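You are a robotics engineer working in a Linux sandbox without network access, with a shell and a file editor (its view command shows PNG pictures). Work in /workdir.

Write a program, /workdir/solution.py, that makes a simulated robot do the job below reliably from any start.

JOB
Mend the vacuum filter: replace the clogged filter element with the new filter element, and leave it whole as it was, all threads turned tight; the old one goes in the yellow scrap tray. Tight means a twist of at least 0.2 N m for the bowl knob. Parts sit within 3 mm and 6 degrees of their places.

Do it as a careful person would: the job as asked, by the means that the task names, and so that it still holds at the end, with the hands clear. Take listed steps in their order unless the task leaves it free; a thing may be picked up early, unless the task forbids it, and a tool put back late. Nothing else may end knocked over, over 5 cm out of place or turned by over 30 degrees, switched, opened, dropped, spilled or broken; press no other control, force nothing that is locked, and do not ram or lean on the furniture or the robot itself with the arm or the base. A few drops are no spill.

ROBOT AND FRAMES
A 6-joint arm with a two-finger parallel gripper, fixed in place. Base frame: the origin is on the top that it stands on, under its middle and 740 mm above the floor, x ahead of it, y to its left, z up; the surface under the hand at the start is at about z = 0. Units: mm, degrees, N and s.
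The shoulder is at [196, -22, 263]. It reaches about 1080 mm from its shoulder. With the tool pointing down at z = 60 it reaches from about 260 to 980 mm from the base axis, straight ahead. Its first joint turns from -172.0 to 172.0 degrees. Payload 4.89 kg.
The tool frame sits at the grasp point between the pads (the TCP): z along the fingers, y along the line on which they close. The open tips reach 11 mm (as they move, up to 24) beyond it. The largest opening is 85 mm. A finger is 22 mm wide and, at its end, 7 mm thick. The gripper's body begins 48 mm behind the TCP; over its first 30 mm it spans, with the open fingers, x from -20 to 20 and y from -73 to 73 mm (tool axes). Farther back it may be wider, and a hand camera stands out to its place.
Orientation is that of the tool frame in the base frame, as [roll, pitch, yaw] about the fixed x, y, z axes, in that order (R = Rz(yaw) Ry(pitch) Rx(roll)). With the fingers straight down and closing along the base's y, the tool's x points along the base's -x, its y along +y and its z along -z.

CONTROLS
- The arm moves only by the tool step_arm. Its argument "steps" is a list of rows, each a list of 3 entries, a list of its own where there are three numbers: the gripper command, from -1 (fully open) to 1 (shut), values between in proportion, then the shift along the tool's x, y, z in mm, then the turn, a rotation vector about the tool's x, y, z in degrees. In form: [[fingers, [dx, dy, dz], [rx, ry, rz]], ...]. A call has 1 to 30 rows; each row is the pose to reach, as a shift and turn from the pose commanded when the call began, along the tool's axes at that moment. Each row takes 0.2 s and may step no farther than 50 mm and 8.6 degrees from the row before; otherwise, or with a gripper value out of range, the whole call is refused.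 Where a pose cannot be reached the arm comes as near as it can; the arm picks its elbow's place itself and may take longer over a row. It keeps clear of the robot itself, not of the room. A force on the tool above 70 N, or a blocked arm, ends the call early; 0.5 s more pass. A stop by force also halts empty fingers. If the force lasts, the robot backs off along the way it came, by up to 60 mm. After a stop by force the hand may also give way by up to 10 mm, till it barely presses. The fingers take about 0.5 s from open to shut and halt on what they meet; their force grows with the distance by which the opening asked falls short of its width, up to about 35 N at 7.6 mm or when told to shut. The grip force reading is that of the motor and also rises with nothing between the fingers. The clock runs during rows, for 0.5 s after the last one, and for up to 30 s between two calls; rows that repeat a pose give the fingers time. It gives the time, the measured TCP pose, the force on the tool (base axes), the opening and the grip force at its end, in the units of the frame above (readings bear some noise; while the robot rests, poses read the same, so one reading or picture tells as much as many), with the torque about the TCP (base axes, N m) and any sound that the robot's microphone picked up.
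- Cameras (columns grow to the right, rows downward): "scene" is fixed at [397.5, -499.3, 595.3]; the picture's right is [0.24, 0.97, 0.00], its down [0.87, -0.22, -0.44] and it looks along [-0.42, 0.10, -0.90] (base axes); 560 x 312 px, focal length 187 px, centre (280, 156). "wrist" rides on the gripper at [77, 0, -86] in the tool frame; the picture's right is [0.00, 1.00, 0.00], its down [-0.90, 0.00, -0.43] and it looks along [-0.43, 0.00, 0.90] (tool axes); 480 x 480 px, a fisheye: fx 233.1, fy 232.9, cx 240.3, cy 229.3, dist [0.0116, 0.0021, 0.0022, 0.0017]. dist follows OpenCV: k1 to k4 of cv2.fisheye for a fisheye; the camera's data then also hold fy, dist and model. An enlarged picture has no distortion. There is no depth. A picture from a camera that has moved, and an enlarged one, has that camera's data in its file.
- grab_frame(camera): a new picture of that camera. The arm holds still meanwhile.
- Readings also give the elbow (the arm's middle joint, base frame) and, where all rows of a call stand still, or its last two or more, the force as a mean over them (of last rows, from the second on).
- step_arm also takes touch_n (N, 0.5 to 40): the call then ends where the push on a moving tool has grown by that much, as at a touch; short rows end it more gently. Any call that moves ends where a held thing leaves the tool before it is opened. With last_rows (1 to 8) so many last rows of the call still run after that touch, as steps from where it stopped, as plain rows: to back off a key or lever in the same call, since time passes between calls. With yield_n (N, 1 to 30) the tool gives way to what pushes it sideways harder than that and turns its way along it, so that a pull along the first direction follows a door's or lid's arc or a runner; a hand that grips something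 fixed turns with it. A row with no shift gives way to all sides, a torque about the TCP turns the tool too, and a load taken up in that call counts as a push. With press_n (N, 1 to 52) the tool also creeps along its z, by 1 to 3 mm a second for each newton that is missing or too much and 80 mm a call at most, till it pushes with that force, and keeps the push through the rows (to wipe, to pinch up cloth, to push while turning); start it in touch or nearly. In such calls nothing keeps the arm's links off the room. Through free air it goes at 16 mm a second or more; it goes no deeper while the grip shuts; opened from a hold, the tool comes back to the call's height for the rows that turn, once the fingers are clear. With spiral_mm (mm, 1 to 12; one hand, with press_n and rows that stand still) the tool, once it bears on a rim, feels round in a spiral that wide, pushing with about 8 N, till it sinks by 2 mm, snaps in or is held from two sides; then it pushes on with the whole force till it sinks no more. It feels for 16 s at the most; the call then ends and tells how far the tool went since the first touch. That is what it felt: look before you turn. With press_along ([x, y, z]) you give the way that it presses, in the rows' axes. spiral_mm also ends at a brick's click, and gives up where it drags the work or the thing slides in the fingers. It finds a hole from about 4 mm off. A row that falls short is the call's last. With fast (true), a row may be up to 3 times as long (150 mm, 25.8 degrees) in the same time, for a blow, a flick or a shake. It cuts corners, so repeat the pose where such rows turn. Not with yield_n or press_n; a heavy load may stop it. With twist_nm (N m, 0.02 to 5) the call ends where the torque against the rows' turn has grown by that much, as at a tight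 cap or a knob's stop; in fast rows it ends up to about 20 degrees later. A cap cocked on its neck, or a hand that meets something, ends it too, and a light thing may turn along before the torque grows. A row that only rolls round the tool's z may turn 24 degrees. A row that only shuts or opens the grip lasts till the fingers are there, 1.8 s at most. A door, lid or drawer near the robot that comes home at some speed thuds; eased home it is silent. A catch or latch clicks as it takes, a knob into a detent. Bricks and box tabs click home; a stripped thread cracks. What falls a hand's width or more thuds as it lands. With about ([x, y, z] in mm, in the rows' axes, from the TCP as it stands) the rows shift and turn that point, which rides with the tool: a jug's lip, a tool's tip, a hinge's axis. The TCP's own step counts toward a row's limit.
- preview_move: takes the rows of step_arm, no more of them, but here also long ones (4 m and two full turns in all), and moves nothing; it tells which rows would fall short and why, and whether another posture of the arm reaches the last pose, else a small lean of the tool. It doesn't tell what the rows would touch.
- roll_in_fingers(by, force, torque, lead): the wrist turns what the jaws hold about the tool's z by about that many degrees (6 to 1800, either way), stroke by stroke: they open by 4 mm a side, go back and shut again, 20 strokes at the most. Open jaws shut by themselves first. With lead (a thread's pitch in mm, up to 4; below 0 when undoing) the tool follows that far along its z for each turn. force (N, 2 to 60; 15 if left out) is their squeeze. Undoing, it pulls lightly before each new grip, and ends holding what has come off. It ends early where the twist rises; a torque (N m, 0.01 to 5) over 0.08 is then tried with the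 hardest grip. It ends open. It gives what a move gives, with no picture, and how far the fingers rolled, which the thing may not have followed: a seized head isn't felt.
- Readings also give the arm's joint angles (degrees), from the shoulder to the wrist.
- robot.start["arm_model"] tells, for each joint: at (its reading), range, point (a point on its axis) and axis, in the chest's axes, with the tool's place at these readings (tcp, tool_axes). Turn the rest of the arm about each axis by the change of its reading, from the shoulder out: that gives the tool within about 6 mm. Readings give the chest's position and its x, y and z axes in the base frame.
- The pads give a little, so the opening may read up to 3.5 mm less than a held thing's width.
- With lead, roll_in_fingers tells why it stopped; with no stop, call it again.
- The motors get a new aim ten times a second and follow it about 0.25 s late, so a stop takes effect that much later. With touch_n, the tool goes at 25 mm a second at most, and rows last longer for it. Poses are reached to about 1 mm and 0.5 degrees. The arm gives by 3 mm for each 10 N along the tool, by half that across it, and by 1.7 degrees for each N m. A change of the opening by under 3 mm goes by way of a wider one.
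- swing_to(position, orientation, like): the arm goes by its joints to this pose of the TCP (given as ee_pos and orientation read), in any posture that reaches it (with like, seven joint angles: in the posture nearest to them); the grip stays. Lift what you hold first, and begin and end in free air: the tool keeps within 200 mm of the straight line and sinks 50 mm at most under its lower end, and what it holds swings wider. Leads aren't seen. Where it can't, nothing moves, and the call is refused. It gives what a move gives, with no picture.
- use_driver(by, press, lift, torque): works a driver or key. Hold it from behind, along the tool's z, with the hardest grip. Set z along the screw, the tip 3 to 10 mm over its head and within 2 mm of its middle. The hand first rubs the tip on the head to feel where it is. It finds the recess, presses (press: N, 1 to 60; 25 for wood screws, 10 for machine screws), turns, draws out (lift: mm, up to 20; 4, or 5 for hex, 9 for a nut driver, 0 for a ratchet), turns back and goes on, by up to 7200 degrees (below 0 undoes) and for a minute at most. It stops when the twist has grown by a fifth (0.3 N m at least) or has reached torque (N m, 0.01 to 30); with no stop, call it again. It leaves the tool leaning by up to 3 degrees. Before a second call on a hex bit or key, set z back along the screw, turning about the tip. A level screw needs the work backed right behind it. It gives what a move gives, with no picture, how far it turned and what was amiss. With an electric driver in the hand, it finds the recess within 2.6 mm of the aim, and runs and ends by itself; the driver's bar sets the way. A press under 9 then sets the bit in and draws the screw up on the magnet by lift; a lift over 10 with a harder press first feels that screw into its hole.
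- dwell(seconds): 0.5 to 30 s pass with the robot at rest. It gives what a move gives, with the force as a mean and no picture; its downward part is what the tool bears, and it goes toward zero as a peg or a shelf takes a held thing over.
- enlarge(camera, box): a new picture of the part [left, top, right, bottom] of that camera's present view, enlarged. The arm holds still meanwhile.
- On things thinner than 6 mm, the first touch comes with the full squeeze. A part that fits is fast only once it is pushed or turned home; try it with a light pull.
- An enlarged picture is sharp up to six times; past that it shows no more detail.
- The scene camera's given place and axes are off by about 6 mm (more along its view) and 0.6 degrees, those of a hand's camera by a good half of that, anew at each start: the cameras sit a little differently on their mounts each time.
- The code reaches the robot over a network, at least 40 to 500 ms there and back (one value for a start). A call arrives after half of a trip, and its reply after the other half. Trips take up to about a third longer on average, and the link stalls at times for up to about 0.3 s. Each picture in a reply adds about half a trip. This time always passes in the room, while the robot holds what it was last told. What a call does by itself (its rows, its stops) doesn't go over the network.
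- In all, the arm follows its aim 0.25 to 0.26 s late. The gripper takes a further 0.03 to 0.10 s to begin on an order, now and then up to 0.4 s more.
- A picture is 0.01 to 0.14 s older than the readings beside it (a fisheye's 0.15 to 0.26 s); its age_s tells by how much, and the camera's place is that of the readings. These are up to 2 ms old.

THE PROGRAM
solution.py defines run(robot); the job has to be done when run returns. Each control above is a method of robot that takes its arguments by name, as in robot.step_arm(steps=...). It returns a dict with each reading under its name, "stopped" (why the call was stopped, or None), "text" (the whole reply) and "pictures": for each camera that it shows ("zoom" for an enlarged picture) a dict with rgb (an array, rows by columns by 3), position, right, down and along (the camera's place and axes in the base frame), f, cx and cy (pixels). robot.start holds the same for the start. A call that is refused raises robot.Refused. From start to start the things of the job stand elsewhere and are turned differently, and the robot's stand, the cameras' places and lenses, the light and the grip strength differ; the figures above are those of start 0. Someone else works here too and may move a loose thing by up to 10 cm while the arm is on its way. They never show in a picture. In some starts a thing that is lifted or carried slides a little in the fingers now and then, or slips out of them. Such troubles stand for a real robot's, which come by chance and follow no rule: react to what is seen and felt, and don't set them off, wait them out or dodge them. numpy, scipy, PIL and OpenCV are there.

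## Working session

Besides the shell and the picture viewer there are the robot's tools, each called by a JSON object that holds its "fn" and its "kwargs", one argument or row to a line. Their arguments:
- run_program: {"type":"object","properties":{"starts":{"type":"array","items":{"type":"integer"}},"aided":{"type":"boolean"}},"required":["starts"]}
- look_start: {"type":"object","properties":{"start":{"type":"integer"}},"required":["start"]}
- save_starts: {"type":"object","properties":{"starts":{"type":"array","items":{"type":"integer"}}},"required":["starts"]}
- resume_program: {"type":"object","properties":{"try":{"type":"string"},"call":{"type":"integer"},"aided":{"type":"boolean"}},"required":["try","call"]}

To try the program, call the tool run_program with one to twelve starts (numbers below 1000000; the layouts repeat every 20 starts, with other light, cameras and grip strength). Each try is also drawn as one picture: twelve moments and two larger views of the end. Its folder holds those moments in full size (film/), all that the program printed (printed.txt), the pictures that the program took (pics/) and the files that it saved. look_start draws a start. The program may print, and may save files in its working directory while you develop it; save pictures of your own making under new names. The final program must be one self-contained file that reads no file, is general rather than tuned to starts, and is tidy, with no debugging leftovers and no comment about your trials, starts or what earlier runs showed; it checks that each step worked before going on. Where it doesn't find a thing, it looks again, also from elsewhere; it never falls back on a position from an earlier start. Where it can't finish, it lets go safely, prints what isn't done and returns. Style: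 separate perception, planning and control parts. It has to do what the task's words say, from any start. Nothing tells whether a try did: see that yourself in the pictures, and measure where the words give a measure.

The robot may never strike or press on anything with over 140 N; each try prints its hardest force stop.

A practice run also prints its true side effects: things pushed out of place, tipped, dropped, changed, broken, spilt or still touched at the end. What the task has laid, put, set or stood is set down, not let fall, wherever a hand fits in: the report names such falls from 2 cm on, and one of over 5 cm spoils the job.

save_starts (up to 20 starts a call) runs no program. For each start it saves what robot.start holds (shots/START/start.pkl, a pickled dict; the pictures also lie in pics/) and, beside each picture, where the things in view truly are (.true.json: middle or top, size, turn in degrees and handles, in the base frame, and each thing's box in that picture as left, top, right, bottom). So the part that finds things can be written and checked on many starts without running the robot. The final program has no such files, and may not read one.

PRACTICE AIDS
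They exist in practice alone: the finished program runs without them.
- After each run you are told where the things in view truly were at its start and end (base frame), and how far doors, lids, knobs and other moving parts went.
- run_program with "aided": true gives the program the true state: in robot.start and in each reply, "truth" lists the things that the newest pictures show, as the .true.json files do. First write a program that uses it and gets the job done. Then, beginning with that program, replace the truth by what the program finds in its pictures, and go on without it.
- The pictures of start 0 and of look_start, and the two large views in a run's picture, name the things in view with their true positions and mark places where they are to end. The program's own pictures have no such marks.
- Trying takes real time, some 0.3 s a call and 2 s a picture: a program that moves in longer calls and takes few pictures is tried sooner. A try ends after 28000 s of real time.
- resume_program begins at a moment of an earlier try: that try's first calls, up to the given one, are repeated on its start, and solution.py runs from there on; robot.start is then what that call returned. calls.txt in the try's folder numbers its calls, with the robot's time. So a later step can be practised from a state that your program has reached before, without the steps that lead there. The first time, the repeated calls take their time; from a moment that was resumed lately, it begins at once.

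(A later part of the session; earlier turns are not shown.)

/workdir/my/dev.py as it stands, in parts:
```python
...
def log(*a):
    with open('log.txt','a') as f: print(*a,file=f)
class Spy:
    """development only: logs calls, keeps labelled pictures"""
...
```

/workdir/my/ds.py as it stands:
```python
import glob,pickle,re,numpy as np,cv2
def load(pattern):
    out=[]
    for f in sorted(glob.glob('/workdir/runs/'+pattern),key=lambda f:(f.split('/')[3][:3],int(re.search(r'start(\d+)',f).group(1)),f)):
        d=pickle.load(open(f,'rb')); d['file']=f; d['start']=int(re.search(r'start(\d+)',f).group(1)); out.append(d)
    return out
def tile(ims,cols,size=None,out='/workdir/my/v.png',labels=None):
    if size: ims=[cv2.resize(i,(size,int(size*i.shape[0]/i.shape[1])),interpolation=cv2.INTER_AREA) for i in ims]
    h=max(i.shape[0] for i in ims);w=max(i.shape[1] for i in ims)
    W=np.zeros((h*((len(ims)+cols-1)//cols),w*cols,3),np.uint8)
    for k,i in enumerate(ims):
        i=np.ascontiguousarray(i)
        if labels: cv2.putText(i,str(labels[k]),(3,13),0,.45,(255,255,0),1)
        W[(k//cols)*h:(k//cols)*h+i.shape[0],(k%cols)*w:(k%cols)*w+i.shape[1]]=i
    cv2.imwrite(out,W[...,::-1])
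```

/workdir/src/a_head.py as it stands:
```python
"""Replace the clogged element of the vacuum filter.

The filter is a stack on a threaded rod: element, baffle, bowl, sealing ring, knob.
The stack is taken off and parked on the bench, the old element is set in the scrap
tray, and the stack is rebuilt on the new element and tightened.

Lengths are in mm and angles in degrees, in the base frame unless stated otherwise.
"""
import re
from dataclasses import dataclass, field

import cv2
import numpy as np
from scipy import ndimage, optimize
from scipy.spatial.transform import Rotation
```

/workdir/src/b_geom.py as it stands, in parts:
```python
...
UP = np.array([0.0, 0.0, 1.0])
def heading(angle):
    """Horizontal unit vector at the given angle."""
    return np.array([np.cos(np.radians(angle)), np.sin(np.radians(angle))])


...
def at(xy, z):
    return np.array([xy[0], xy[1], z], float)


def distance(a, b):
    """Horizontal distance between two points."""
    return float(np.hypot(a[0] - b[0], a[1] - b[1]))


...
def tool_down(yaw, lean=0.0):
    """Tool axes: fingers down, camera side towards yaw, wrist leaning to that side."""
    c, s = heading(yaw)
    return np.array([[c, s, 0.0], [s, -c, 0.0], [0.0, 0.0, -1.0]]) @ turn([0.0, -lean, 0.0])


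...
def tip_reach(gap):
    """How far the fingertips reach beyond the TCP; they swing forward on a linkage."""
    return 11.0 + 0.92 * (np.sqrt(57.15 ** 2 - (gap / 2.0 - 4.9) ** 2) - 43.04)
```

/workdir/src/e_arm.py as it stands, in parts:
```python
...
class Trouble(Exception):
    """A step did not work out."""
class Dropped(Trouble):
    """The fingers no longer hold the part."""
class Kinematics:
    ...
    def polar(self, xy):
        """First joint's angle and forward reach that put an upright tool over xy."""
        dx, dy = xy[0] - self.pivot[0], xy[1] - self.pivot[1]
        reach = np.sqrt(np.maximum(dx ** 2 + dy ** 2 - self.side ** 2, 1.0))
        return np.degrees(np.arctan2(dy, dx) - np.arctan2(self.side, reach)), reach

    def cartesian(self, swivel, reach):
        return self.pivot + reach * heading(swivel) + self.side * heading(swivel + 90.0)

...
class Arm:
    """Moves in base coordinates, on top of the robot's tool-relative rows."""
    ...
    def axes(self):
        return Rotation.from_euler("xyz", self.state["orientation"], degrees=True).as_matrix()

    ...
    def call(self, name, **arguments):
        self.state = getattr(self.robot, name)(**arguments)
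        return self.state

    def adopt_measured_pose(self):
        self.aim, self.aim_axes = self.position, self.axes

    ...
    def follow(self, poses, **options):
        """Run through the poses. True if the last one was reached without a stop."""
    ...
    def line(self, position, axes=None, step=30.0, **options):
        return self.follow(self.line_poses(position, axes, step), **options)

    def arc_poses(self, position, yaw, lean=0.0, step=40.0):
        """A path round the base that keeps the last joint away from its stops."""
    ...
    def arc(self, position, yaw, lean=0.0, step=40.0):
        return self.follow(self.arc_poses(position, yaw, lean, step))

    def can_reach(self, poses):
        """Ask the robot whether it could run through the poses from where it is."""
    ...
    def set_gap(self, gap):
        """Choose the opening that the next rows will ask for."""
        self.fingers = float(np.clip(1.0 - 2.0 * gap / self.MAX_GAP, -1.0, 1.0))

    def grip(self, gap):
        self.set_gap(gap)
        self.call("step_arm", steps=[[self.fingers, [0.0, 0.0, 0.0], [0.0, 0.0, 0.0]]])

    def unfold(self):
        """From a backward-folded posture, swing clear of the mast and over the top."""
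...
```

```bash
cd /workdir && python - <<'E'
import sys; sys.path.insert(0,'my')
from ds import *
D=load('011_start0/d*.pkl')
for d in D: print(d['file'],d['pos'],d['ori'])
for n,t in D[-1]['truth'].items(): print(n,t)
p=D[0]['pic']; print({k:v for k,v in p.items() if k!='rgb'})
tile([d['pic']['rgb'] for d in D],4,400)
E
ls runs/006_start0; cat runs/006_start0/calls.txt | cut -c1-200 | head -120
```

```text
/workdir/runs/011_start0/d002_survey0.pkl [247.9, -459.7, 401.0] [179.9, 0.3, 96.3]
/workdir/runs/011_start0/d004_survey1.pkl [356.7, -326.5, 399.1] [-179.6, 0.0, 114.9]
/workdir/runs/011_start0/d006_survey2.pkl [234.4, -453.5, 400.2] [-179.8, -0.5, 24.8]
/workdir/runs/011_start0/d008_survey3.pkl [233.5, -452.8, 400.5] [179.9, -0.1, 164.9]
/workdir/runs/011_start0/d010_cal0.pkl [233.3, -453.4, 260.8] [179.7, 0.1, -135.1]
/workdir/runs/011_start0/d012_cal1.pkl [232.0, -453.5, 184.4] [-180.0, -0.1, -134.9]
/workdir/runs/011_start0/d014_cal2.pkl [234.6, -453.1, 183.9] [-179.8, 0.2, 104.8]
/workdir/runs/011_start0/d016_cal3.pkl [234.4, -453.1, 184.9] [179.9, 0.0, -15.1]
/workdir/runs/011_start0/d018_cal4.pkl [234.3, -453.6, 260.5] [180.0, -0.1, -14.9]
/workdir/runs/011_start0/d021_elem.pkl [376.0, -470.7, 218.9] [-179.9, -0.1, 110.6]
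filter head {'name': 'filter head', 'centre': [234.0, -453.0, 72.0], 'size': [150.0, 100.0, 144.0], 'yaw': -100.0, 'tilt': 0, 'foot_top_z': [0.0, 144.0]}
new filter element {'name': 'new filter element', 'centre': [359.0, -425.0, 28.0], 'size': [40.0, 40.0, 56.0], 'yaw': -82.0, 'tilt': 0, 'foot_top_z': [0.0, 56.0]}
baffle plate {'name': 'baffle plate', 'centre': [234.0, -453.0, 104.0], 'size': [44.0, 44.0, 15.0], 'yaw': -100.0, 'tilt': 0, 'foot_top_z': [96.0, 111.0]}
filter bowl {'name': 'filter bowl', 'centre': [234.0, -453.0, 78.0], 'size': [57.0, 57.0, 76.0], 'yaw': -100.0, 'tilt': 0, 'foot_top_z': [40.0, 116.0]}
bowl knob {'name': 'bowl knob', 'centre': [234.0, -453.0, 137.0], 'size': [34.0, 34.0, 18.0], 'yaw': -100.0, 'tilt': 0, 'foot_top_z': [128.0, 146.0]}
clogged filter element {'name': 'clogged filter element', 'centre': [234.0, -453.0, 68.0], 'size': [40.0, 40.0, 56.0], 'yaw': -100.0, 'tilt': 0, 'foot_top_z': [40.0, 96.0]}
yellow scrap tray {'name': 'yellow scrap tray', 'top': [277.0, -712.0, 4.0], 'size': [134.0, 104.0], 'yaw': -115.0}
scrap tray {'name': 'scrap tray', 'centre': [277.0, -712.0, 18.0], 'size': [150.0, 120.0, 35.0], 'yaw': -115.0, 'tilt': 0, 'foot_top_z': [0.0, 35.0]}
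filter leaflet {'name': 'filter leaflet', 'centre': [540.0, -586.0, 133.0], 'size': [420.0, 193.0, 265.0], 'yaw': -98.0, 'tilt': 0, 'foot_top_z': [0.0, 265.0]}
filter parts tray {'name': 'filter parts tray', 'centre': [279.0, -189.0, 10.0], 'size': [220.0, 200.0, 20.0], 'yaw': -69.0, 'tilt': 0, 'foot_top_z': [0.0, 20.0]}
sealing ring {'name': 'sealing ring', 'centre': [234.0, -453.0, 122.0], 'size': [26.0, 26.0, 12.0], 'yaw': -100.0, 'tilt': 0, 'foot_top_z': [116.0, 128.0]}
{'position': array([ 239.5, -384.2,  486.9]), 'right': array([0.9935, 0.1133, 0.0016]), 'down': array([ 0.1013, -0.8952,  0.434 ]), 'along': array([ 0.0506, -0.4311, -0.901 ]), 'f': 233.1, 'cx': 240.3, 'cy': 229.3, 'fy': 232.9, 'dist': array([0.0116, 0.0021, 0.0022, 0.0017]), 'model': 'fisheye', 'age_s': 0.17}
b_baffle.png
b_bowl.png
b_old.png
b_ring.png
b_rod.png
calls.txt
film
film.png
h0_baffle.png
h0_bowl.png
h0_old.png
h0_ring.png
h_baffle.png
h_bowl.png
h_knob.png
h_old.png
h_ring.png
pics
printed.txt
s_baffle.png
s_bowl.png
s_knob.png
s_ring.png
s_rod.png
solution.py
t_baffle.png
t_bowl.png
t_knob.png
t_ring.png
1 1.9 s step_arm
2 3.5 s step_arm
3 4.8 s dwell
4 6.1 s dwell
5 7.2 s dwell
6 8.5 s dwell
7 9.8 s step_arm
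8 11.0 s step_arm
9 12.2 s step_arm
10 13.2 s step_arm
11 14.4 s step_arm
12 15.4 s step_arm
13 16.5 s step_arm
14 17.5 s step_arm
15 18.3 s step_arm
16 19.4 s step_arm
17 20.4 s step_arm
18 21.4 s step_arm
19 22.4 s step_arm
20 23.4 s step_arm
21 24.2 s step_arm
22 25.2 s step_arm
23 26.2 s step_arm
24 27.5 s step_arm
25 28.7 s step_arm
26 29.7 s step_arm
27 30.9 s step_arm
28 32.1 s step_arm
29 33.8 s step_arm
30 35.0 s step_arm
31 36.2 s step_arm
32 37.4 s step_arm
33 38.6 s step_arm
34 38.9 s grab_frame
35 39.1 s enlarge
36 99.7 s roll_in_fingers
37 99.8 s grab_frame
38 100.3 s enlarge
39 162.3 s roll_in_fingers
40 220.5 s roll_in_fingers
41 221.9 s step_arm
42 224.5 s step_arm
43 224.8 s enlarge
44 226.2 s step_arm
45 227.8 s step_arm
46 229.7 s step_arm
47 231.4 s step_arm
48 232.6 s step_arm
49 234.4 s step_arm
50 234.7 s grab_frame
51 235.2 s grab_frame
52 235.7 s enlarge
53 237.4 s step_arm
54 237.8 s grab_frame
55 238.2 s enlarge
56 240.2 s step_arm
57 241.9 s step_arm
58 242.2 s enlarge
59 244.2 s step_arm
60 244.6 s enlarge
61 245.9 s step_arm
62 248.2 s step_arm
63 249.9 s step_arm
64 251.8 s step_arm
65 253.1 s step_arm
66 254.9 s step_arm
67 255.2 s grab_frame
68 257.5 s step_arm
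69 257.8 s grab_frame
70 258.2 s enlarge
71 260.8 s step_arm
72 262.5 s step_arm
73 262.8 s enlarge
74 266.0 s step_arm
75 266.4 s enlarge
76 267.7 s step_arm
77 269.3 s step_arm
78 271.0 s step_arm
79 272.4 s step_arm
80 273.6 s step_arm
81 275.3 s step_arm
82 275.6 s grab_frame
83 277.3 s step_arm
84 277.6 s grab_frame
85 278.1 s enlarge
86 280.2 s step_arm
87 281.6 s step_arm
88 282.0 s enlarge
89 284.2 s step_arm
90 284.5 s enlarge
91 285.9 s step_arm
92 287.5 s step_arm
93 289.3 s step_arm
94 290.8 s step_arm
95 292.0 s step_arm
96 293.8 s step_arm
97 294.1 s grab_frame
98 295.9 s step_arm
99 296.2 s grab_frame
100 296.7 s enlarge
101 299.3 s step_arm
102 301.0 s step_arm
103 301.3 s enlarge
104 304.5 s step_arm
105 304.8 s enlarge
106 306.2 s step_arm
107 308.4 s step_arm
108 310.1 s step_arm
109 311.9 s step_arm
110 313.1 s step_arm
111 314.8 s step_arm
112 315.1 s grab_frame
113 317.8 s step_arm
114 318.1 s grab_frame
115 318.6 s enlarge
116 320.3 s step_arm
117 320.6 s grab_frame
118 321.1 s enlarge
119 323.1 s step_arm
120 323.4 s grab_frame
```

View /workdir/my/v.png

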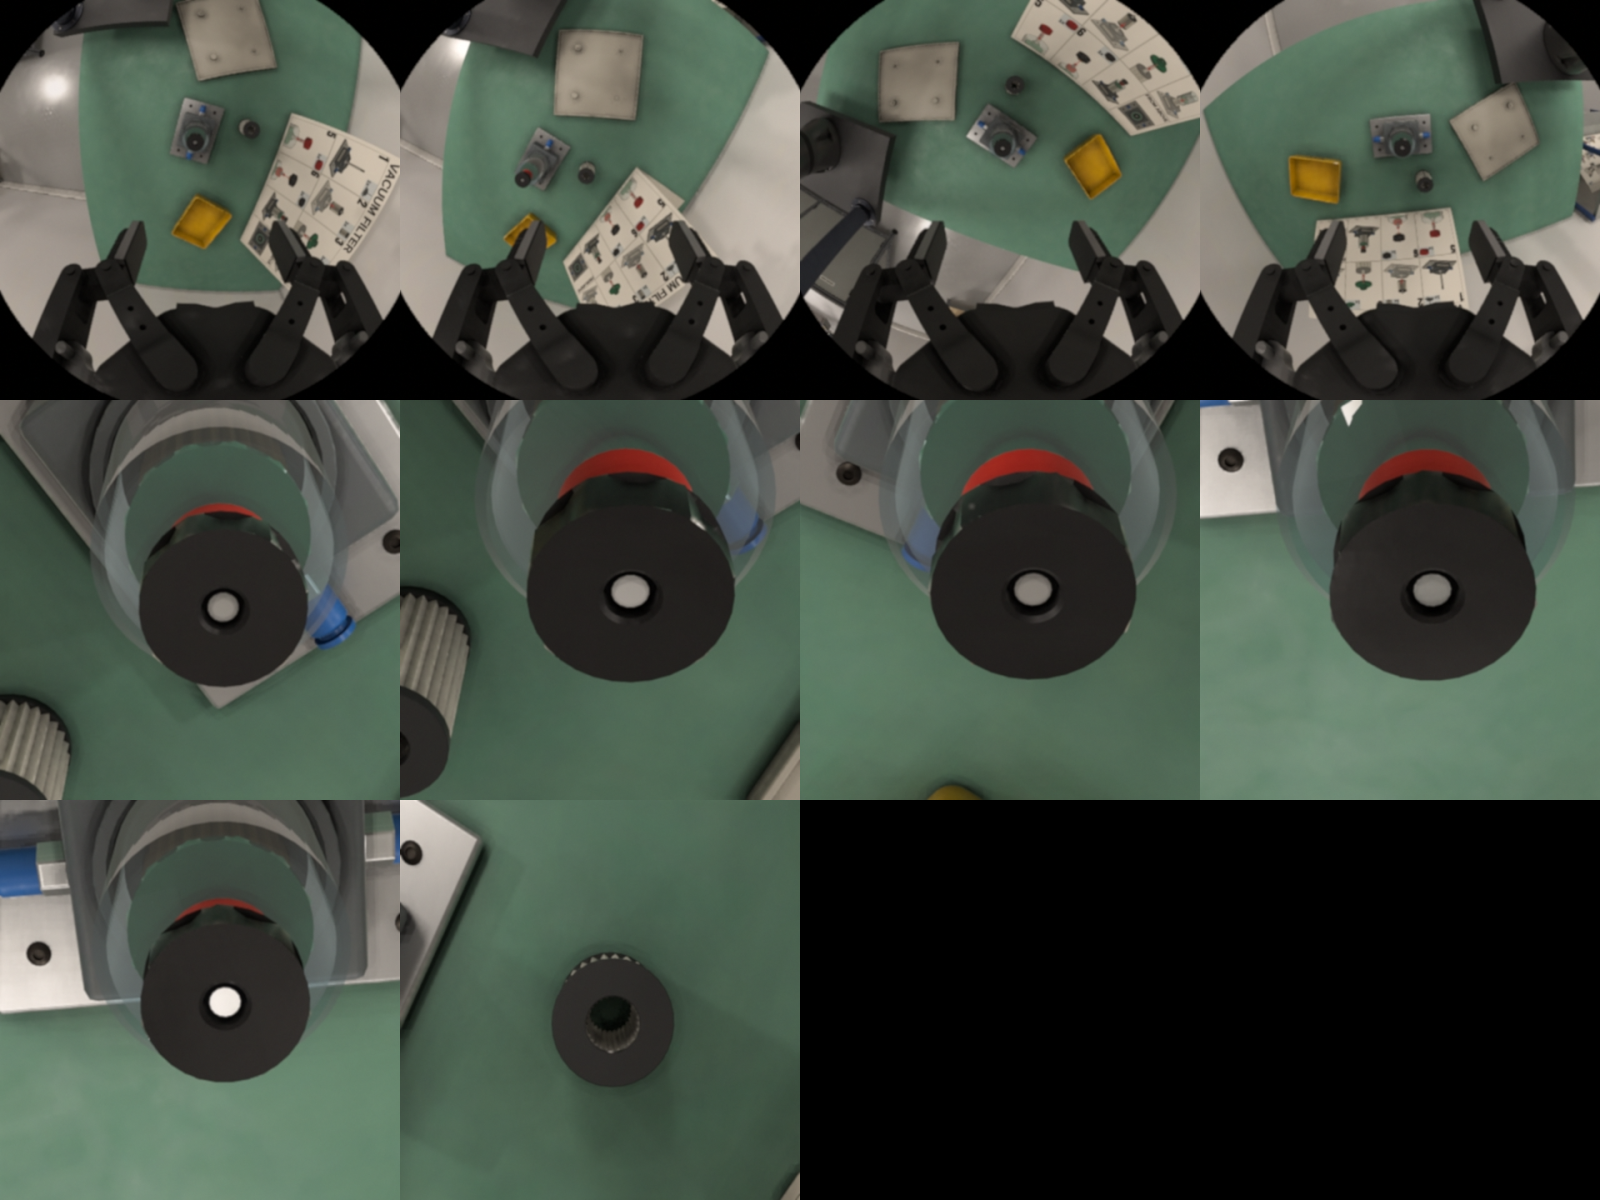

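```bash
cd /workdir && cat > my/proto.py <<'E'

@dataclass(frozen=True)
class Part:
    name: str
    height: float
    width: float
    neck: float
    hold: float
    seat: float

KNOB = Part("bowl knob", 18, 34, 34, 3, 128)
RING = Part("sealing ring", 12, 26, 26, 2, 116)
BOWL = Part("filter bowl", 76, 57, 57, 48, 40)
BAFFLE = Part("baffle plate", 15, 44, 18, 6.5, 96)
OLD = Part("clogged filter element", 56, 40, 40, 41, 40)
NEW = Part("new filter element", 56, 40, 40, 41, 40)

def _proj(pic,P):
    P=np.atleast_2d(np.array(P,float))-pic['position']
    x,y,z=P@pic['right'],P@pic['down'],P@pic['along']
    r=np.hypot(x,y)+1e-9; t=np.arctan2(r,z); k=pic['dist']
    td=t*(1+k[0]*t**2+k[1]*t**4+k[2]*t**6+k[3]*t**8)
    return np.stack([pic['cx']+pic['f']*td*x/r,pic['cy']+pic['fy']*td*y/r],1)[0]

def boxdist(t,xy,shift=0):
    c=np.array(t['centre'][:2]); u=heading(t['yaw']); v=heading(t['yaw']+90); d=np.array(xy)-c
    return np.hypot(max(abs(d@u)-t['size'][0]/2,0),max(abs(d@v)-t['size'][1]/2,0))

class Job:
    def __init__(s,robot):
        s.r=Spy(robot); s.a=Arm(s.r); s.w0=robot.start['pictures']['wrist']; s.R0=s.a.axes; s.p0=s.a.position
        s.place={}; s.off=None; s.held=None
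    def zoom(s,P,rad,tag):
        a=s.a; w0=s.w0; w=dict(w0); Q=a.axes@s.R0.T
        w['position']=a.position+Q@(w0['position']-s.p0)
        for k in('right','down','along'): w[k]=Q@w0[k]
        u,v=_proj(w,P); h=max(40,233*np.arctan(rad/np.linalg.norm(np.array(P)-w['position'])))
        s.r.tag=tag; s.r.enlarge(camera='wrist',box=[int(u-h),int(v-h),int(u+h),int(v+h)])
    def wide(s,tag):
        s.r.tag=tag; s.r.grab_frame(camera='wrist')
    def tr(s,part,show=True):
        t=s.r.T[part.name]
        if show: log('   truth',part.name,t['centre'],'tilt',t['tilt'],'yaw',t['yaw'],t['foot_top_z'],'' if part.name in s.r.now else 'STALE')
        return t
    def best_yaw(s,xy,part=None):
        k=s.a.kin; best=None
        obst=[(s.f,30,146)]+[(p,q.width/2,q.height) for q,p in s.place.items() if q is not part]
        for roll in range(-120,121,15):
            yaw=k.yaw(xy,roll); pts=[xy+90*heading(yaw),xy+65*heading(yaw+90),xy-65*heading(yaw+90)]
            c=min([distance(p,o)-r for p in pts for o,r,h in obst if h>50 and distance(o,xy)>5]+[60])
            c=min(c,boxdist(s.r.T['filter leaflet'],pts[0])+30)
            sc=c-abs(roll)*.1
            if best is None or sc>best[0]: best=(sc,yaw)
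        return best[1]
    def spot(s):
        k=s.a.kin; T=s.r.T; best=None
        for x in range(-260,261,20):
            for y in range(-260,261,20):
                xy=s.f+[x,y]; sw,re_=k.polar(xy)
                if sw<-101 or not 320<re_<750 or xy[0]>540: continue
                if distance(xy,s.f)<135: continue
                if any(boxdist(T[n],xy)<m for n,m in(('filter head',60),('scrap tray',60),('filter leaflet',70),('filter parts tray',45)) if n in T): continue
                if any(distance(xy,p)<90 for p in s.place.values()): continue
                sc=-distance(xy,s.f)
                if best is None or sc>best[0]: best=(sc,xy)
        return best[1]
    def tcp_z(s,part,foot): return foot+part.hold+tip_reach(part.neck)
    def grasp(s,part,xy,foot,yaw,lean=0):
        a=s.a; R=tool_down(yaw,lean); tips=at(xy,foot+part.hold+(3 if lean else 0)); goal=tips-R[:,2]*tip_reach(part.neck)
        if lean: goal=goal-R[:,2]*0+at(-heading(yaw)*12*np.tan(np.radians(lean)),0)
        a.set_gap(min(85,part.neck+22))
        top=max(foot+part.height+30,goal[2]+10)
        if a.aim[2]>top+1: a.line(at(goal,top),R,step=20)
        else: a.line(at(goal,a.aim[2]),R,step=20)
        if not a.line(goal,R,step=5,touch_n=5): raise Trouble('touch on the way down')
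        a.grip(0)
        if abs(a.gap-part.neck+.7)>3: raise Trouble(f'gap {a.gap}')
        d=a.axes.T@(at(xy,foot)-a.position)
        if not lean: d[1]=0
        s.off=d; s.held=part; s.g0=a.gap; s.place.pop(part,None)
        s.zoom(at(xy,foot+part.height),45,'h0_'+part.name.split()[-1]+part.name[0]); s.tr(part)
    def check(s):
        if s.a.gap<s.held.neck-5: raise Dropped(s.held.name)
    def foot(s): return s.a.position+s.a.axes@s.off
    def tcp_for(s,foot,R): return foot-R@s.off
    def lift(s,z):
        a=s.a; R=a.aim_axes; p=s.tcp_for(at(s.foot(),z),R)
        a.line(at(a.aim,a.aim[2]+10),step=5); s.check()
        a.line(at(a.aim,p[2]),step=15); s.check()
    def inhand(s,tag):
        part=s.held; s.zoom(s.foot()+UP*part.height,45,tag+'_'+part.name.split()[-1]+part.name[0]); t=s.tr(part)
        e=s.a.axes.T@(np.array(t['centre'])-(s.foot()+UP*part.height/2)); log('   in-hand error (tool)',np.round(e,1),'tilt',t['tilt'])
        return e
    def setdown(s,xy,floor,yaw,lean=0):
        a=s.a; part=s.held; R=tool_down(yaw,lean)
        a.arc(s.tcp_for(at(xy,s.foot()[2]),R),yaw,lean,step=30); s.check()
        a.line(s.tcp_for(at(xy,floor+45),R),R,step=20); s.check()
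        e=s.inhand('h2')
        if np.linalg.norm(e)>1.5: s.off=s.off+e
        a.line(s.tcp_for(at(xy,floor+10),R),R,step=10); s.check()
        a.line(s.tcp_for(at(xy,floor-8),R),R,step=3,touch_n=3); log('   foot at',np.round(s.foot(),1))
        s.place[part]=s.foot()[:2]
        a.grip(min(85,part.neck+20)); s.held=None
        a.line(at(a.aim,a.aim[2]+30),step=10); a.set_gap(85); a.line(at(a.aim,200),step=30)
        s.wide('after_'+part.name.split()[-1]+part.name[0]); s.tr(part)
    def take_off(s,part):
        a=s.a; yaw=a.kin.yaw(s.f,0); a.set_gap(85)
        a.arc(at(s.f,200),yaw); a.line(at(s.f,184),step=8); s.zoom(at(s.f,144),45,'s_'+part.name.split()[-1]+part.name[0])
        s.grasp(part,s.f,part.seat,yaw); s.lift(160); s.inhand('h1')
    def fetch(s,part):
        a=s.a; xy=s.place[part]; a.set_gap(85); k=a.kin
        for i in range(4):
            sw,re_=k.polar(xy); v=k.cartesian(max(sw,-102),max(re_,280)); yaw=s.best_yaw(xy,part)
            a.arc(at(v,200),yaw); s.wide('over_'+part.name.split()[-1]+part.name[0]); t=s.tr(part)
            if t['tilt']>10: raise Trouble('lying')
            xy=np.array(t['centre'][:2]); foot=t['foot_top_z'][0]; s.place[part]=xy; yaw=s.best_yaw(xy,part)
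            lean=0
            if not a.can_reach(a.arc_poses(at(xy,200),yaw)+[(at(xy,z),tool_down(yaw)) for z in(150,100,s.tcp_z(part,foot))]):
                ok=False
                for lean in (8,14,20,26):
                    for dy in (0,30,-30,60):
                        for sg in(1,-1):
                            yaw=k.polar(xy)[0]+90+dy+(0 if sg>0 else 180); R=tool_down(yaw,sg*lean)
                            if abs(k.roll(xy,yaw))>140: continue
                            if a.can_reach(a.arc_poses(at(xy,170),yaw,sg*lean)+[(at(xy,z),R) for z in(130,100,s.tcp_z(part,foot))]): ok=True; break
                        if ok: break
                    if ok: break
                lean*=sg; log('   lean',lean,yaw,ok)
            a.arc(at(xy,170),yaw,lean); a.line(at(xy,foot+part.height+40),step=20)
            s.zoom(at(xy,foot+part.height),50,'close_'+part.name.split()[-1]+part.name[0]); t=s.tr(part)
            if part.name not in s.r.now or distance(t['centre'],xy)>3: log('   MOVED'); a.line(at(a.aim,200)); continue
            try: s.grasp(part,xy,foot,yaw,lean)
            except Trouble as e:
                log('   grasp failed',e); a.grip(85); a.line(at(a.aim,200)); continue
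            s.lift(160); s.inhand('h1')
            if lean:
                xy=s.spot(); s.setdown(xy,0,k.yaw(xy,k.roll(a.aim,yaw)),lean); continue
            return
        raise Trouble('no grasp')
    def insert(s,part):
        a=s.a; yaw=a.kin.yaw(s.f,0); R=tool_down(yaw)
        a.arc(s.tcp_for(at(s.f,160),R),yaw,step=30); s.check()
        e=s.inhand('h3')
        if np.linalg.norm(e)>1.5: s.off=s.off+e
        seat=part.seat if part is not KNOB else 136
        a.line(s.tcp_for(at(s.f,150),R),R,step=4); log('   xy error',np.round(s.foot()[:2]-s.f,1))
        for i in range(4):
            a.line(s.tcp_for(at(s.f,seat-6),R),R,step=4,touch_n=4); s.check(); log('   foot at',np.round(s.foot()-at(s.f,0),1))
            if s.foot()[2]<seat+2: break
            s.inhand('stuck')
            a.follow([(a.aim,a.aim_axes)]*3,press_n=10,spiral_mm=4); a.adopt_measured_pose(); log('   foot at',np.round(s.foot()-at(s.f,0),1))
            if s.foot()[2]<seat+2: break
        else: raise Trouble('stuck')
        s.inhand('in')
        if part is KNOB: return
        a.line(at(a.aim,a.aim[2]-3),step=1,touch_n=8); log('   pushed: foot at',np.round(s.foot()-at(s.f,0),1))
        a.grip(min(85,part.neck+20)); s.held=None
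        a.line(at(s.f,184),R,step=15); a.set_gap(85); a.grip(85); s.zoom(at(s.f,130),50,'on_'+part.name.split()[-1]+part.name[0]); s.tr(part)
        a.line(at(s.f,200))
    def go(s):
        a=s.a; r=s.r; a.unfold(); k=a.kin
        tray=np.array(r.T['yellow scrap tray']['top'][:2]); sw=max(k.polar(tray)[0],-100)
        xy=k.cartesian(sw,480); a.arc(at(xy,400),k.yaw(xy)); s.wide('survey0')
        s.f=np.array(r.T['filter head']['centre'][:2]); yaw=k.yaw(s.f)
        a.arc(at(s.f,330),yaw); s.wide('survey1'); s.place[NEW]=np.array(s.tr(NEW)['centre'][:2])
        a.line(at(s.f,200)); s.grasp(KNOB,s.f,128,yaw)
        for i in range(6):
            o=a.call('roll_in_fingers',by=-1800,lead=-1.25,force=25,**(dict(torque=1.0) if i==0 else {}))
            if 'come off' in o['text']: break
        else: raise Trouble('knob stays')
        a.adopt_measured_pose(); a.fingers=1.; a.grip(0); s.zoom(at(s.f,154),45,'off_knob'); t=s.tr(KNOB)
        s.off=a.axes.T@(at(s.f,t['foot_top_z'][0])-a.position); log('   off',s.off)
        s.lift(160); s.inhand('h1')
        xy=s.spot(); s.setdown(xy,0,s.best_yaw(xy))
        for part in(RING,BOWL,BAFFLE):
            s.take_off(part); xy=s.spot(); s.setdown(xy,0,s.best_yaw(xy))
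        s.take_off(OLD); s.wide('tray'); t=r.T['yellow scrap tray']; xy=np.array(t['top'][:2])
        sw,re_=k.polar(xy)
        s.setdown(xy,4,s.best_yaw(xy)); s.place.pop(OLD)
        for part in(NEW,BAFFLE,BOWL,RING,KNOB):
            s.fetch(part); s.insert(part)
        for i in range(6):
            o=a.call('roll_in_fingers',by=1800,lead=1.25,force=25,torque=0.4)
            s.zoom(at(s.f,146),45,'screw'); t=s.tr(KNOB)
            if t['foot_top_z'][0]<129 and 'twist' in o['text']: break
        a.adopt_measured_pose(); a.grip(70); a.line(at(a.aim,260),step=15); s.wide('end')
def run(robot):
    j=Job(robot)
    try: j.go()
    except Exception as e:
        import traceback; log(traceback.format_exc()); print('FAILED',repr(e))
        try:
            j.r.dwell(seconds=2); j.wide('fail'); j.r.tag='failscene'; j.r.grab_frame(camera='scene')
            for p in(KNOB,RING,BOWL,BAFFLE,OLD,NEW): j.tr(p)
        except Exception: pass
E
cat src/a_head.py src/b_geom.py src/e_arm.py my/dev.py my/proto.py > solution.py && python -c "import solution"
```

```text
(no output)
```

{"fn": "run_program", "kwargs": {
  "starts": [0,7,2],
  "aided": true
}}

```text
start 0: the program ran to its end; ended at 659 s after 234 calls; force stops 0; side effects: none; picture: runs/013_start0/film.png
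truly, at the start (base frame, mm): filter head middle [234.0, -453.0, 72.0], turned -100.0 degrees; new filter element middle [359.0, -425.0, 28.0], turned -82.0 degrees; baffle plate middle [234.0, -453.0, 104.0], turned -100.0 degrees; filter bowl middle [234.0, -453.0, 78.0], turned -100.0 degrees; bowl knob middle [234.0, -453.0, 137.0], turned -100.0 degrees; clogged filter element middle [234.0, -453.0, 68.0], turned -100.0 degrees; yellow scrap tray top [277.0, -712.0, 4.0], turned -115.0 degrees; scrap tray middle [277.0, -712.0, 18.0], turned -115.0 degrees
truly, at the end (base frame, mm): filter head middle [234.0, -451.0, 72.0], turned -100.0 degrees; new filter element middle [234.0, -451.0, 68.0], turned -38.0 degrees; baffle plate middle [234.0, -451.0, 104.0], turned -109.0 degrees; filter bowl middle [235.0, -452.0, 78.0], turned -97.0 degrees; sealing ring middle [234.0, -452.0, 122.0], turned -3.0 degrees; bowl knob middle [234.0, -451.0, 137.0], turned -133.0 degrees; clogged filter element middle [277.0, -711.0, 32.0], turned -113.0 degrees; yellow scrap tray top [277.0, -712.0, 4.0], turned -115.0 degrees; scrap tray middle [277.0, -712.0, 18.0], turned -115.0 degrees; filter parts tray middle [279.0, -189.0, 10.0], turned -69.0 degrees; filter leaflet middle [540.0, -586.0, 133.0], turned -98.0 degrees

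start 7: the program ran to its end; ended at 617 s after 253 calls; force stops 0; side effects: none; picture: runs/013_start7/film.png
truly, at the start (base frame, mm): filter head middle [196.0, -518.0, 72.0], turned -117.0 degrees; new filter element middle [83.0, -351.0, 28.0], turned -19.0 degrees; baffle plate middle [196.0, -518.0, 104.0], turned -117.0 degrees; filter bowl middle [196.0, -518.0, 78.0], turned -117.0 degrees; bowl knob middle [196.0, -518.0, 137.0], turned -117.0 degrees; clogged filter element middle [196.0, -518.0, 68.0], turned -117.0 degrees; yellow scrap tray top [298.0, -730.0, 4.0], turned -97.0 degrees
truly, at the end (base frame, mm): filter head middle [196.0, -517.0, 72.0], turned -117.0 degrees; new filter element middle [196.0, -516.0, 68.0], turned 0.0 degrees; baffle plate middle [196.0, -517.0, 104.0], turned -113.0 degrees; filter bowl middle [196.0, -517.0, 78.0], turned -122.0 degrees; sealing ring middle [196.0, -516.0, 122.0], turned -112.0 degrees; bowl knob middle [196.0, -517.0, 137.0], turned -142.0 degrees; clogged filter element middle [298.0, -729.0, 32.0], turned -109.0 degrees; yellow scrap tray top [298.0, -730.0, 4.0], turned -97.0 degrees; scrap tray middle [298.0, -730.0, 18.0], turned -97.0 degrees; filter leaflet middle [510.0, -379.0, 133.0], turned -91.0 degrees; filter parts tray middle [269.0, -239.0, 10.0], turned -92.0 degrees

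start 2: the program ran to its end; ended at 405 s after 168 calls; force stops 0; side effects: none; picture: runs/013_start2/film.png
truly, at the start (base frame, mm): filter head middle [436.0, -278.0, 72.0], turned -75.0 degrees; new filter element middle [367.0, -43.0, 34.0], turned -67.0 degrees; baffle plate middle [436.0, -278.0, 104.0], turned -75.0 degrees; filter bowl middle [436.0, -278.0, 78.0], turned -75.0 degrees; bowl knob middle [436.0, -278.0, 137.0], turned -75.0 degrees; clogged filter element middle [436.0, -278.0, 68.0], turned -75.0 degrees; yellow scrap tray top [676.0, -329.0, 4.0], turned -61.0 degrees
truly, at the end (base frame, mm): filter head middle [436.0, -278.0, 72.0], turned -75.0 degrees; new filter element middle [437.0, -278.0, 68.0], turned -87.0 degrees; baffle plate middle [437.0, -279.0, 104.0], turned -76.0 degrees; filter bowl middle [558.0, -76.0, 38.0], turned 23.0 degrees; sealing ring middle [436.0, -419.0, 6.0], turned -69.0 degrees; bowl knob middle [295.0, -280.0, 9.0], turned 108.0 degrees; clogged filter element middle [675.0, -331.0, 32.0], turned -60.0 degrees; yellow scrap tray top [676.0, -329.0, 4.0], turned -61.0 degrees; scrap tray middle [676.0, -329.0, 18.0], turned -61.0 degrees; filter parts tray middle [317.0, -16.0, 10.0], turned -53.0 degrees; filter leaflet middle [713.0, -5.0, 133.0], turned -39.0 degrees
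FAILED Dropped('filter bowl')
```

```bash
cd /workdir && grep -v "^  #[0-9]* [0-9.]* [0-9]*  p" runs/013_start0/log.txt | grep -v "enlarge\|grab_frame" | cut -c1-330 | sed 's/o\[[^]]*\] //' | tail -n +1 | head -150
```

```text
   truth new filter element [359.0, -425.0, 28.0] tilt 0 yaw -82.0 [0.0, 56.0] 
  #7 10.0 5 {'touch_n': 5} p[234.0, -453.6, 153.8] F[0.4, 0.0, -0.7] Tz0.0 gap56.2 j7 0.1 
   truth bowl knob [234.0, -453.0, 137.0] tilt 0 yaw -100.0 [128.0, 146.0] 
  #10 76.2 roll_in_fingers {'by': -1800, 'lead': -1.25, 'force': 25, 'torque': 1.0} p[233.7, -451.8, 157.3] F[-0.26, -0.15, -0.03] Tz0.03 gap49.2 j7 -150.6 fingers rolled: -870.0 | strokes: 6
  #11 137.7 roll_in_fingers {'by': -1800, 'lead': -1.25, 'force': 25} p[234.2, -451.6, 159.7] F[0.06, -0.21, -0.53] Tz0.0 gap49.2 j7 -150.2 fingers rolled: -720.0 | strokes: 5
  #12 195.6 roll_in_fingers {'by': -1800, 'lead': -1.25, 'force': 25} p[233.7, -452.1, 166.4] F[-0.4, -0.1, -0.5] Tz-0.03 gap32.5 j7 -150.5 fingers rolled: -720.0 | strokes: 5 | stopped: it has come off its thread and is still held
   truth bowl knob [234.0, -452.0, 149.0] tilt 2 yaw 51.0 [140.0, 159.0] 
   off [ 0.55744498 -0.6910805  26.40211474]
   truth bowl knob [234.0, -451.0, 169.0] tilt 2 yaw 51.0 [159.0, 179.0] 
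   in-hand error (tool) [-1.3  1.6 -0.6] tilt 2
   truth bowl knob [134.0, -355.0, 57.0] tilt 2 yaw -115.0 [47.0, 66.0] 
   in-hand error (tool) [-0.9  0.5 -3.5] tilt 2
  #22 211.3 7 {'touch_n': 3} p[135.0, -352.5, 23.4] F[0.7, 0.9, 2.6] Tz0.01 gap32.5 j7 0.3 stopped in row 6: TOUCH
   foot at [ 134.8 -352.8    0.5]
   truth bowl knob [135.0, -353.0, 9.0] tilt 0 yaw -115.0 [0.0, 18.0] 
  #31 222.4 4 {'touch_n': 5} p[234.6, -452.9, 141.8] F[0.0, 0.9, 0.0] Tz0.0 gap48.5 j7 -0.1 
   truth sealing ring [234.0, -452.0, 122.0] tilt 0 yaw -101.0 [116.0, 128.0] 
   truth sealing ring [234.0, -452.0, 167.0] tilt 0 yaw -102.0 [161.0, 173.0] 
   in-hand error (tool) [ 1.6 -0.1 -0.2] tilt 0
   truth sealing ring [333.0, -551.0, 51.0] tilt 1 yaw -3.0 [45.0, 57.0] 
   in-hand error (tool) [ 2.1 -0.2 -0. ] tilt 1
  #41 237.4 6 {'touch_n': 3} p[335.9, -553.1, 25.4] F[0.3, 0.2, 0.0] Tz0.0 gap24.0 j7 -89.9 stopped in row 5: TOUCH
   foot at [ 333.8 -553.8   -0.6]
   truth sealing ring [334.0, -553.0, 6.0] tilt 0 yaw -8.0 [0.0, 12.0] 
  #50 251.4 8 {'touch_n': 5} p[235.5, -453.9, 107.5] F[-0.9, 0.8, 0.9] Tz-0.01 gap79.2 j7 0.5 
   truth filter bowl [235.0, -451.0, 78.0] tilt 0 yaw -99.0 [40.0, 116.0] 
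   truth filter bowl [233.0, -451.0, 197.0] tilt 0 yaw -99.0 [159.0, 235.0] 
   in-hand error (tool) [0.6 0.4 0.4] tilt 0
   truth filter bowl [194.0, -591.0, 76.0] tilt 0 yaw -72.0 [37.0, 114.0] 
   in-hand error (tool) [1.7 0.4 5.3] tilt 0
  #60 265.5 7 {'touch_n': 3} p[195.2, -596.3, 73.6] F[0.0, 0.7, 0.0] Tz0.02 gap56.1 j7 -29.9 stopped in row 6: TOUCH
   foot at [ 1.941e+02 -5.938e+02  4.000e-01]
   truth filter bowl [194.0, -594.0, 38.0] tilt 0 yaw -72.0 [0.0, 76.0] 
  #69 277.0 3 {'touch_n': 5} p[235.0, -453.4, 126.8] F[-0.9, 0.0, -0.5] Tz0.0 gap40.0 j7 0.0 
   truth baffle plate [234.0, -452.0, 104.0] tilt 0 yaw -110.0 [96.0, 111.0] 
   truth baffle plate [235.0, -453.0, 167.0] tilt 0 yaw -110.0 [159.0, 175.0] 
   in-hand error (tool) [ 0.9  0.6 -0.1] tilt 0
   truth baffle plate [93.0, -532.0, 52.0] tilt 1 yaw -96.0 [44.0, 60.0] 
   in-hand error (tool) [ 1.  -0.5  0.5] tilt 1
  #79 290.2 6 {'touch_n': 3} p[93.5, -533.1, 30.9] F[-0.4, 0.2, 0.0] Tz-0.03 gap16.6 j7 -30.1 stopped in row 5: TOUCH
   foot at [ 9.35e+01 -5.33e+02 -2.00e-01]
   truth baffle plate [93.0, -532.0, 8.0] tilt 0 yaw -95.0 [0.0, 15.0] 
  #88 301.9 5 {'touch_n': 5} p[233.5, -452.8, 101.9] F[0.0, -0.1, 0.8] Tz0.01 gap62.3 j7 -0.2 
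   truth clogged filter element [233.0, -452.0, 68.0] tilt 0 yaw -100.0 [40.0, 96.0] 
   truth clogged filter element [234.0, -452.0, 188.0] tilt 0 yaw -100.0 [159.0, 216.0] 
   in-hand error (tool) [ 0.8 -0.3 -0.5] tilt 0
   truth clogged filter element [276.0, -712.0, 78.0] tilt 0 yaw -113.0 [49.0, 106.0] 
   in-hand error (tool) [ 0.9 -0.7 -0.1] tilt 0
  #99 317.1 7 {'touch_n': 3} p[277.5, -711.7, 67.0] F[0.9, -0.2, -0.2] Tz0.01 gap39.1 j7 15.3 stopped in row 6: TOUCH
   foot at [ 277.3 -711.7    4.2]
   truth clogged filter element [277.0, -711.0, 32.0] tilt 0 yaw -113.0 [4.0, 60.0] 
   truth new filter element [359.0, -425.0, 28.0] tilt 0 yaw -82.0 [0.0, 56.0] 
   truth new filter element [359.0, -425.0, 28.0] tilt 0 yaw -82.0 [0.0, 56.0] 
  #111 331.0 5 {'touch_n': 5} p[360.0, -423.7, 62.9] F[0.2, -0.2, 0.9] Tz0.03 gap61.8 j7 60.0 
   truth new filter element [359.0, -425.0, 28.0] tilt 0 yaw -82.0 [0.0, 56.0] 
   truth new filter element [358.0, -426.0, 189.0] tilt 0 yaw -82.0 [161.0, 217.0] 
   in-hand error (tool) [ 0.  -0.1  0.1] tilt 0
   truth new filter element [235.0, -453.0, 187.0] tilt 1 yaw -37.0 [159.0, 216.0] 
   in-hand error (tool) [ 0.3 -0.3  0.5] tilt 1
   xy error [-0.3 -0.5]
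  #120 348.9 30 {'touch_n': 4} p[233.5, -450.8, 102.9] F[0.3, 1.0, 0.2] Tz0.0 gap39.1 j7 0.0 stopped in row 30: TOUCH
   foot at [-0.3  0.  39.8]
   truth new filter element [234.0, -452.0, 68.0] tilt 0 yaw -38.0 [40.0, 96.0] 
   in-hand error (tool) [ 0.9  0.4 -0.2] tilt 0
  #122 351.1 3 {'touch_n': 8} p[233.5, -450.7, 102.9] F[0.5, 0.1, 1.0] Tz-0.01 gap39.1 j7 -0.1 stopped in row 3: TOUCH
   pushed: foot at [-0.2  0.1 39.8]
   truth new filter element [234.0, -452.0, 68.0] tilt 0 yaw -38.0 [40.0, 96.0] 
   truth baffle plate [93.0, -532.0, 8.0] tilt 0 yaw -95.0 [0.0, 15.0] 
   truth baffle plate [93.0, -532.0, 8.0] tilt 0 yaw -95.0 [0.0, 15.0] 
  #135 366.1 3 {'touch_n': 5} p[92.4, -532.5, 29.5] F[0.7, 0.6, 0.1] Tz0.01 gap39.9 j7 -29.9 
   truth baffle plate [92.0, -532.0, 8.0] tilt 0 yaw -95.0 [0.0, 15.0] 
   truth baffle plate [91.0, -531.0, 167.0] tilt 0 yaw -95.0 [159.0, 174.0] 
   in-hand error (tool) [-0.6 -0.6 -0.5] tilt 0
   truth baffle plate [235.0, -453.0, 168.0] tilt 1 yaw -109.0 [160.0, 176.0] 
   in-hand error (tool) [0.1 0.6 0. ] tilt 1
   xy error [0.7 0.4]
  #144 377.7 15 {'touch_n': 4} p[233.6, -452.3, 172.1] F[0.6, 0.0, -0.2] Tz-0.02 gap17.0 j7 0.0 stopped in row 4: TOUCH
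   foot at [ -0.5   0.9 142.4]
   truth baffle plate [234.0, -452.0, 150.0] tilt 0 yaw -109.0 [142.0, 157.0] 
   in-hand error (tool) [ 0.1  0.5 -0.1] tilt 0
  #146 386.3 3 {'press_n': 10, 'spiral_mm': 4} p[234.5, -451.0, 125.9] F[-0.21, 0.96, 3.9] Tz-0.04 gap17.0 j7 0.5 the tool went since the first touch: [1.0, 1.4, 0.2] | stopped in row 3: it sank and bears again, or is held from two sides; the commanded pose is now the measured one
   foot at [ 0.1  1.9 96.2]
   truth baffle plate [234.0, -451.0, 104.0] tilt 1 yaw -109.0 [96.0, 112.0] 
   in-hand error (tool) [ 0.1 -0.1 -0.3] tilt 1
  #148 388.2 3 {'touch_n': 8} p[234.5, -451.0, 125.7] F[-2.0, -2.0, 7.1] Tz0.0 gap17.0 j7 0.5 
   pushed: foot at [ 0.1  1.9 96. ]
   truth baffle plate [234.0, -451.0, 104.0] tilt 0 yaw -108.0 [96.0, 111.0] 
   truth filter bowl [194.0, -594.0, 38.0] tilt 0 yaw -72.0 [0.0, 76.0] 
   truth filter bowl [194.0, -594.0, 38.0] tilt 0 yaw -72.0 [0.0, 76.0] 
  #161 403.6 8 {'touch_n': 5} p[192.8, -593.2, 67.5] F[0.1, -0.3, 0.4] Tz0.0 gap78.8 j7 -30.1 
   truth filter bowl [193.0, -595.0, 38.0] tilt 0 yaw -71.0 [0.0, 76.0] 
   truth filter bowl [194.0, -596.0, 197.0] tilt 0 yaw -71.0 [159.0, 235.0] 
   in-hand error (tool) [-0.6  0.4  0.4] tilt 0
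   truth filter bowl [232.0, -453.0, 198.0] tilt 0 yaw -96.0 [159.0, 236.0] 
   in-hand error (tool) [-0.8  0.4 -0.4] tilt 0
   xy error [ 0.6 -0.4]
  #170 419.5 30 {'touch_n': 4} p[234.2, -451.9, 138.2] F[0.0, 0.5, 0.4] Tz0.01 gap56.0 j7 0.0 stopped in row 22: TOUCH
   foot at [ 0.3  0.  70.4]
   truth filter bowl [234.0, -453.0, 109.0] tilt 0 yaw -96.0 [70.0, 147.0] 
   in-hand error (tool) [-0.  -0.3 -0.6] tilt 0
  #172 424.3 3 {'press_n': 10, 'spiral_mm': 4} p[234.4, -450.5, 108.0] F[-0.41, 1.49, 2.78] Tz-0.01 gap56.0 j7 0.2 the tool went since the first touch: [0.2, 1.1, -30.2] | stopped in row 3: it sank and bears again, or is held from two sides; the commanded pose is now the measured one
   foot at [ 0.1  1.5 40.2]
   truth filter bowl [234.0, -452.0, 78.0] tilt 0 yaw -96.0 [40.0, 116.0] 
   in-hand error (tool) [-0.5 -0.2  0.2] tilt 0
  #174 426.4 3 {'touch_n': 8} p[234.4, -450.5, 108.0] F[-0.1, -0.8, 0.9] Tz0.02 gap56.0 j7 0.2 stopped in row 3: TOUCH
   pushed: foot at [ 0.1  1.4 40.2]
   truth filter bowl [234.0, -452.0, 78.0] tilt 0 yaw -96.0 [40.0, 116.0] 
   truth sealing ring [334.0, -553.0, 6.0] tilt 0 yaw -8.0 [0.0, 12.0] 
   truth sealing ring [334.0, -553.0, 6.0] tilt 0 yaw -8.0 [0.0, 12.0] 
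  #187 441.9 4 {'touch_n': 5} p[333.2, -552.3, 25.6] F[-0.3, 1.1, 0.2] Tz-0.03 gap47.8 j7 15.0 
   truth sealing ring [333.0, -553.0, 6.0] tilt 0 yaw -8.0 [0.0, 12.0] 
   truth sealing ring [334.0, -555.0, 166.0] tilt 0 yaw -8.0 [159.0, 172.0] 
   in-hand error (tool) [-0.9  0.2 -0.3] tilt 0
   truth sealing ring [234.0, -453.0, 165.0] tilt 0 yaw -2.0 [159.0, 171.0] 
   in-hand error (tool) [-0.7 -0.2 -0.1] tilt 0
   xy error [ 0.4 -0.4]
  #196 454.5 11 {'touch_n': 4} p[233.8, -452.5, 168.7] F[-0.4, 0.5, -0.1] Tz0.01 gap25.7 j7 -0.1 stopped in row 4: TOUCH
   foot at [-1.000e-01 -1.000e-01  1.431e+02]
   truth sealing ring [234.0, -453.0, 149.0] tilt 1 yaw -2.0 [143.0, 155.0] 
   in-hand error (tool) [0.1 0.2 0.1] tilt 1
  #198 459.9 3 {'press_n': 10, 'spiral_mm': 4} p[233.8, -451.1, 141.6] F[0.13, 1.67, 4.63] Tz0.0 gap25.7 j7 -0.2 the tool went since the first touch: [0.2, 1.3, -27.1] | stopped in row 3: it sank and bears again, or is held from two sides; the commanded pose is now the measured one
   foot at [-1.00e-01  1.60e+00  1.16e+02]
   truth sealing ring [234.0, -452.0, 122.0] tilt 0 yaw -2.0 [116.0, 128.0] 
   in-hand error (tool) [-0.6  0.1 -0. ] tilt 0
  #200 462.1 3 {'touch_n': 8} p[233.9, -451.3, 141.6] F[-0.2, 0.2, 0.1] Tz0.0 gap25.7 j7 -0.2 stopped in row 3: TOUCH
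   pushed: foot at [ -0.    1.4 116. ]
   truth sealing ring [234.0, -452.0, 122.0] tilt 0 yaw -2.0 [116.0, 128.0] 
   truth bowl knob [135.0, -353.0, 9.0] tilt 0 yaw -115.0 [0.0, 18.0] 
   truth bowl knob [135.0, -353.0, 9.0] tilt 0 yaw -115.0 [0.0, 18.0] 
  #213 476.2 5 {'touch_n': 5} p[135.4, -352.8, 26.1] F[-0.2, 0.6, -0.8] Tz-0.02 gap56.1 j7 0.0 
   truth bowl knob [135.0, -353.0, 9.0] tilt 1 yaw -115.0 [0.0, 19.0] 
   truth bowl knob [135.0, -354.0, 168.0] tilt 1 yaw -115.0 [159.0, 178.0] 
   in-hand error (tool) [0.1 0.  0.3] tilt 1
   truth bowl knob [234.0, -453.0, 168.0] tilt 1 yaw -101.0 [159.0, 178.0] 
   in-hand error (tool) [ 0.1 -0.   0.1] tilt 1
   xy error [-0.6 -0.5]
  #222 488.8 5 {'touch_n': 4} p[234.3, -453.5, 169.2] F[-0.4, 1.2, 0.7] Tz0.0 gap32.7 j7 0.0 stopped in row 3: TOUCH
   foot at [  0.2  -0.4 143.1]
   truth bowl knob [234.0, -453.0, 152.0] tilt 1 yaw -100.0 [143.0, 162.0] 
   in-hand error (tool) [ 0.4 -0.2  0.1] tilt 1
  #224 492.9 3 {'press_n': 10, 'spiral_mm': 4} p[234.4, -452.4, 161.4] F[-0.18, 2.76, 6.02] Tz0.0 gap32.7 j7 0.1 the tool went since the first touch: [-0.1, 1.2, -7.7] | stopped in row 3: it sank and bears again, or is held from two sides; the commanded pose is now the measured one
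   foot at [  0.2   0.8 135.3]
   truth bowl knob [234.0, -452.0, 144.0] tilt 0 yaw -100.0 [135.0, 153.0] 
   in-hand error (tool) [ 0.2 -0.2  0.3] tilt 0
  #226 557.8 roll_in_fingers {'by': 1800, 'lead': 1.25, 'force': 25, 'torque': 0.4} p[233.8, -451.9, 158.3] F[-0.35, -0.17, -0.14] Tz-0.03 gap48.6 j7 150.2 fingers rolled: 1050.0 | strokes: 7
   truth bowl knob [234.0, -452.0, 141.0] tilt 0 yaw -71.0 [132.0, 150.0] 
  #228 619.5 roll_in_fingers {'by': 1800, 'lead': 1.25, 'force': 25, 'torque': 0.4} p[234.0, -452.3, 154.3] F[0.07, -0.01, -0.14] Tz0.02 gap48.6 j7 149.6 fingers rolled: 900.0 | strokes: 6
   truth bowl knob [234.0, -452.0, 138.0] tilt 0 yaw 109.0 [129.0, 147.0] 
  #230 654.1 roll_in_fingers {'by': 1800, 'lead': 1.25, 'force': 25, 'torque': 0.4} p[233.9, -451.4, 153.4] F[-0.21, 0.22, -0.09] Tz-0.02 gap48.6 j7 -27.6 fingers rolled: 233.0 | strokes: 4 | stopped: the twist at the wrist rose to the torque asked for
   truth bowl knob [234.0, -451.0, 137.0] tilt 0 yaw -133.0 [128.0, 146.0] 
```

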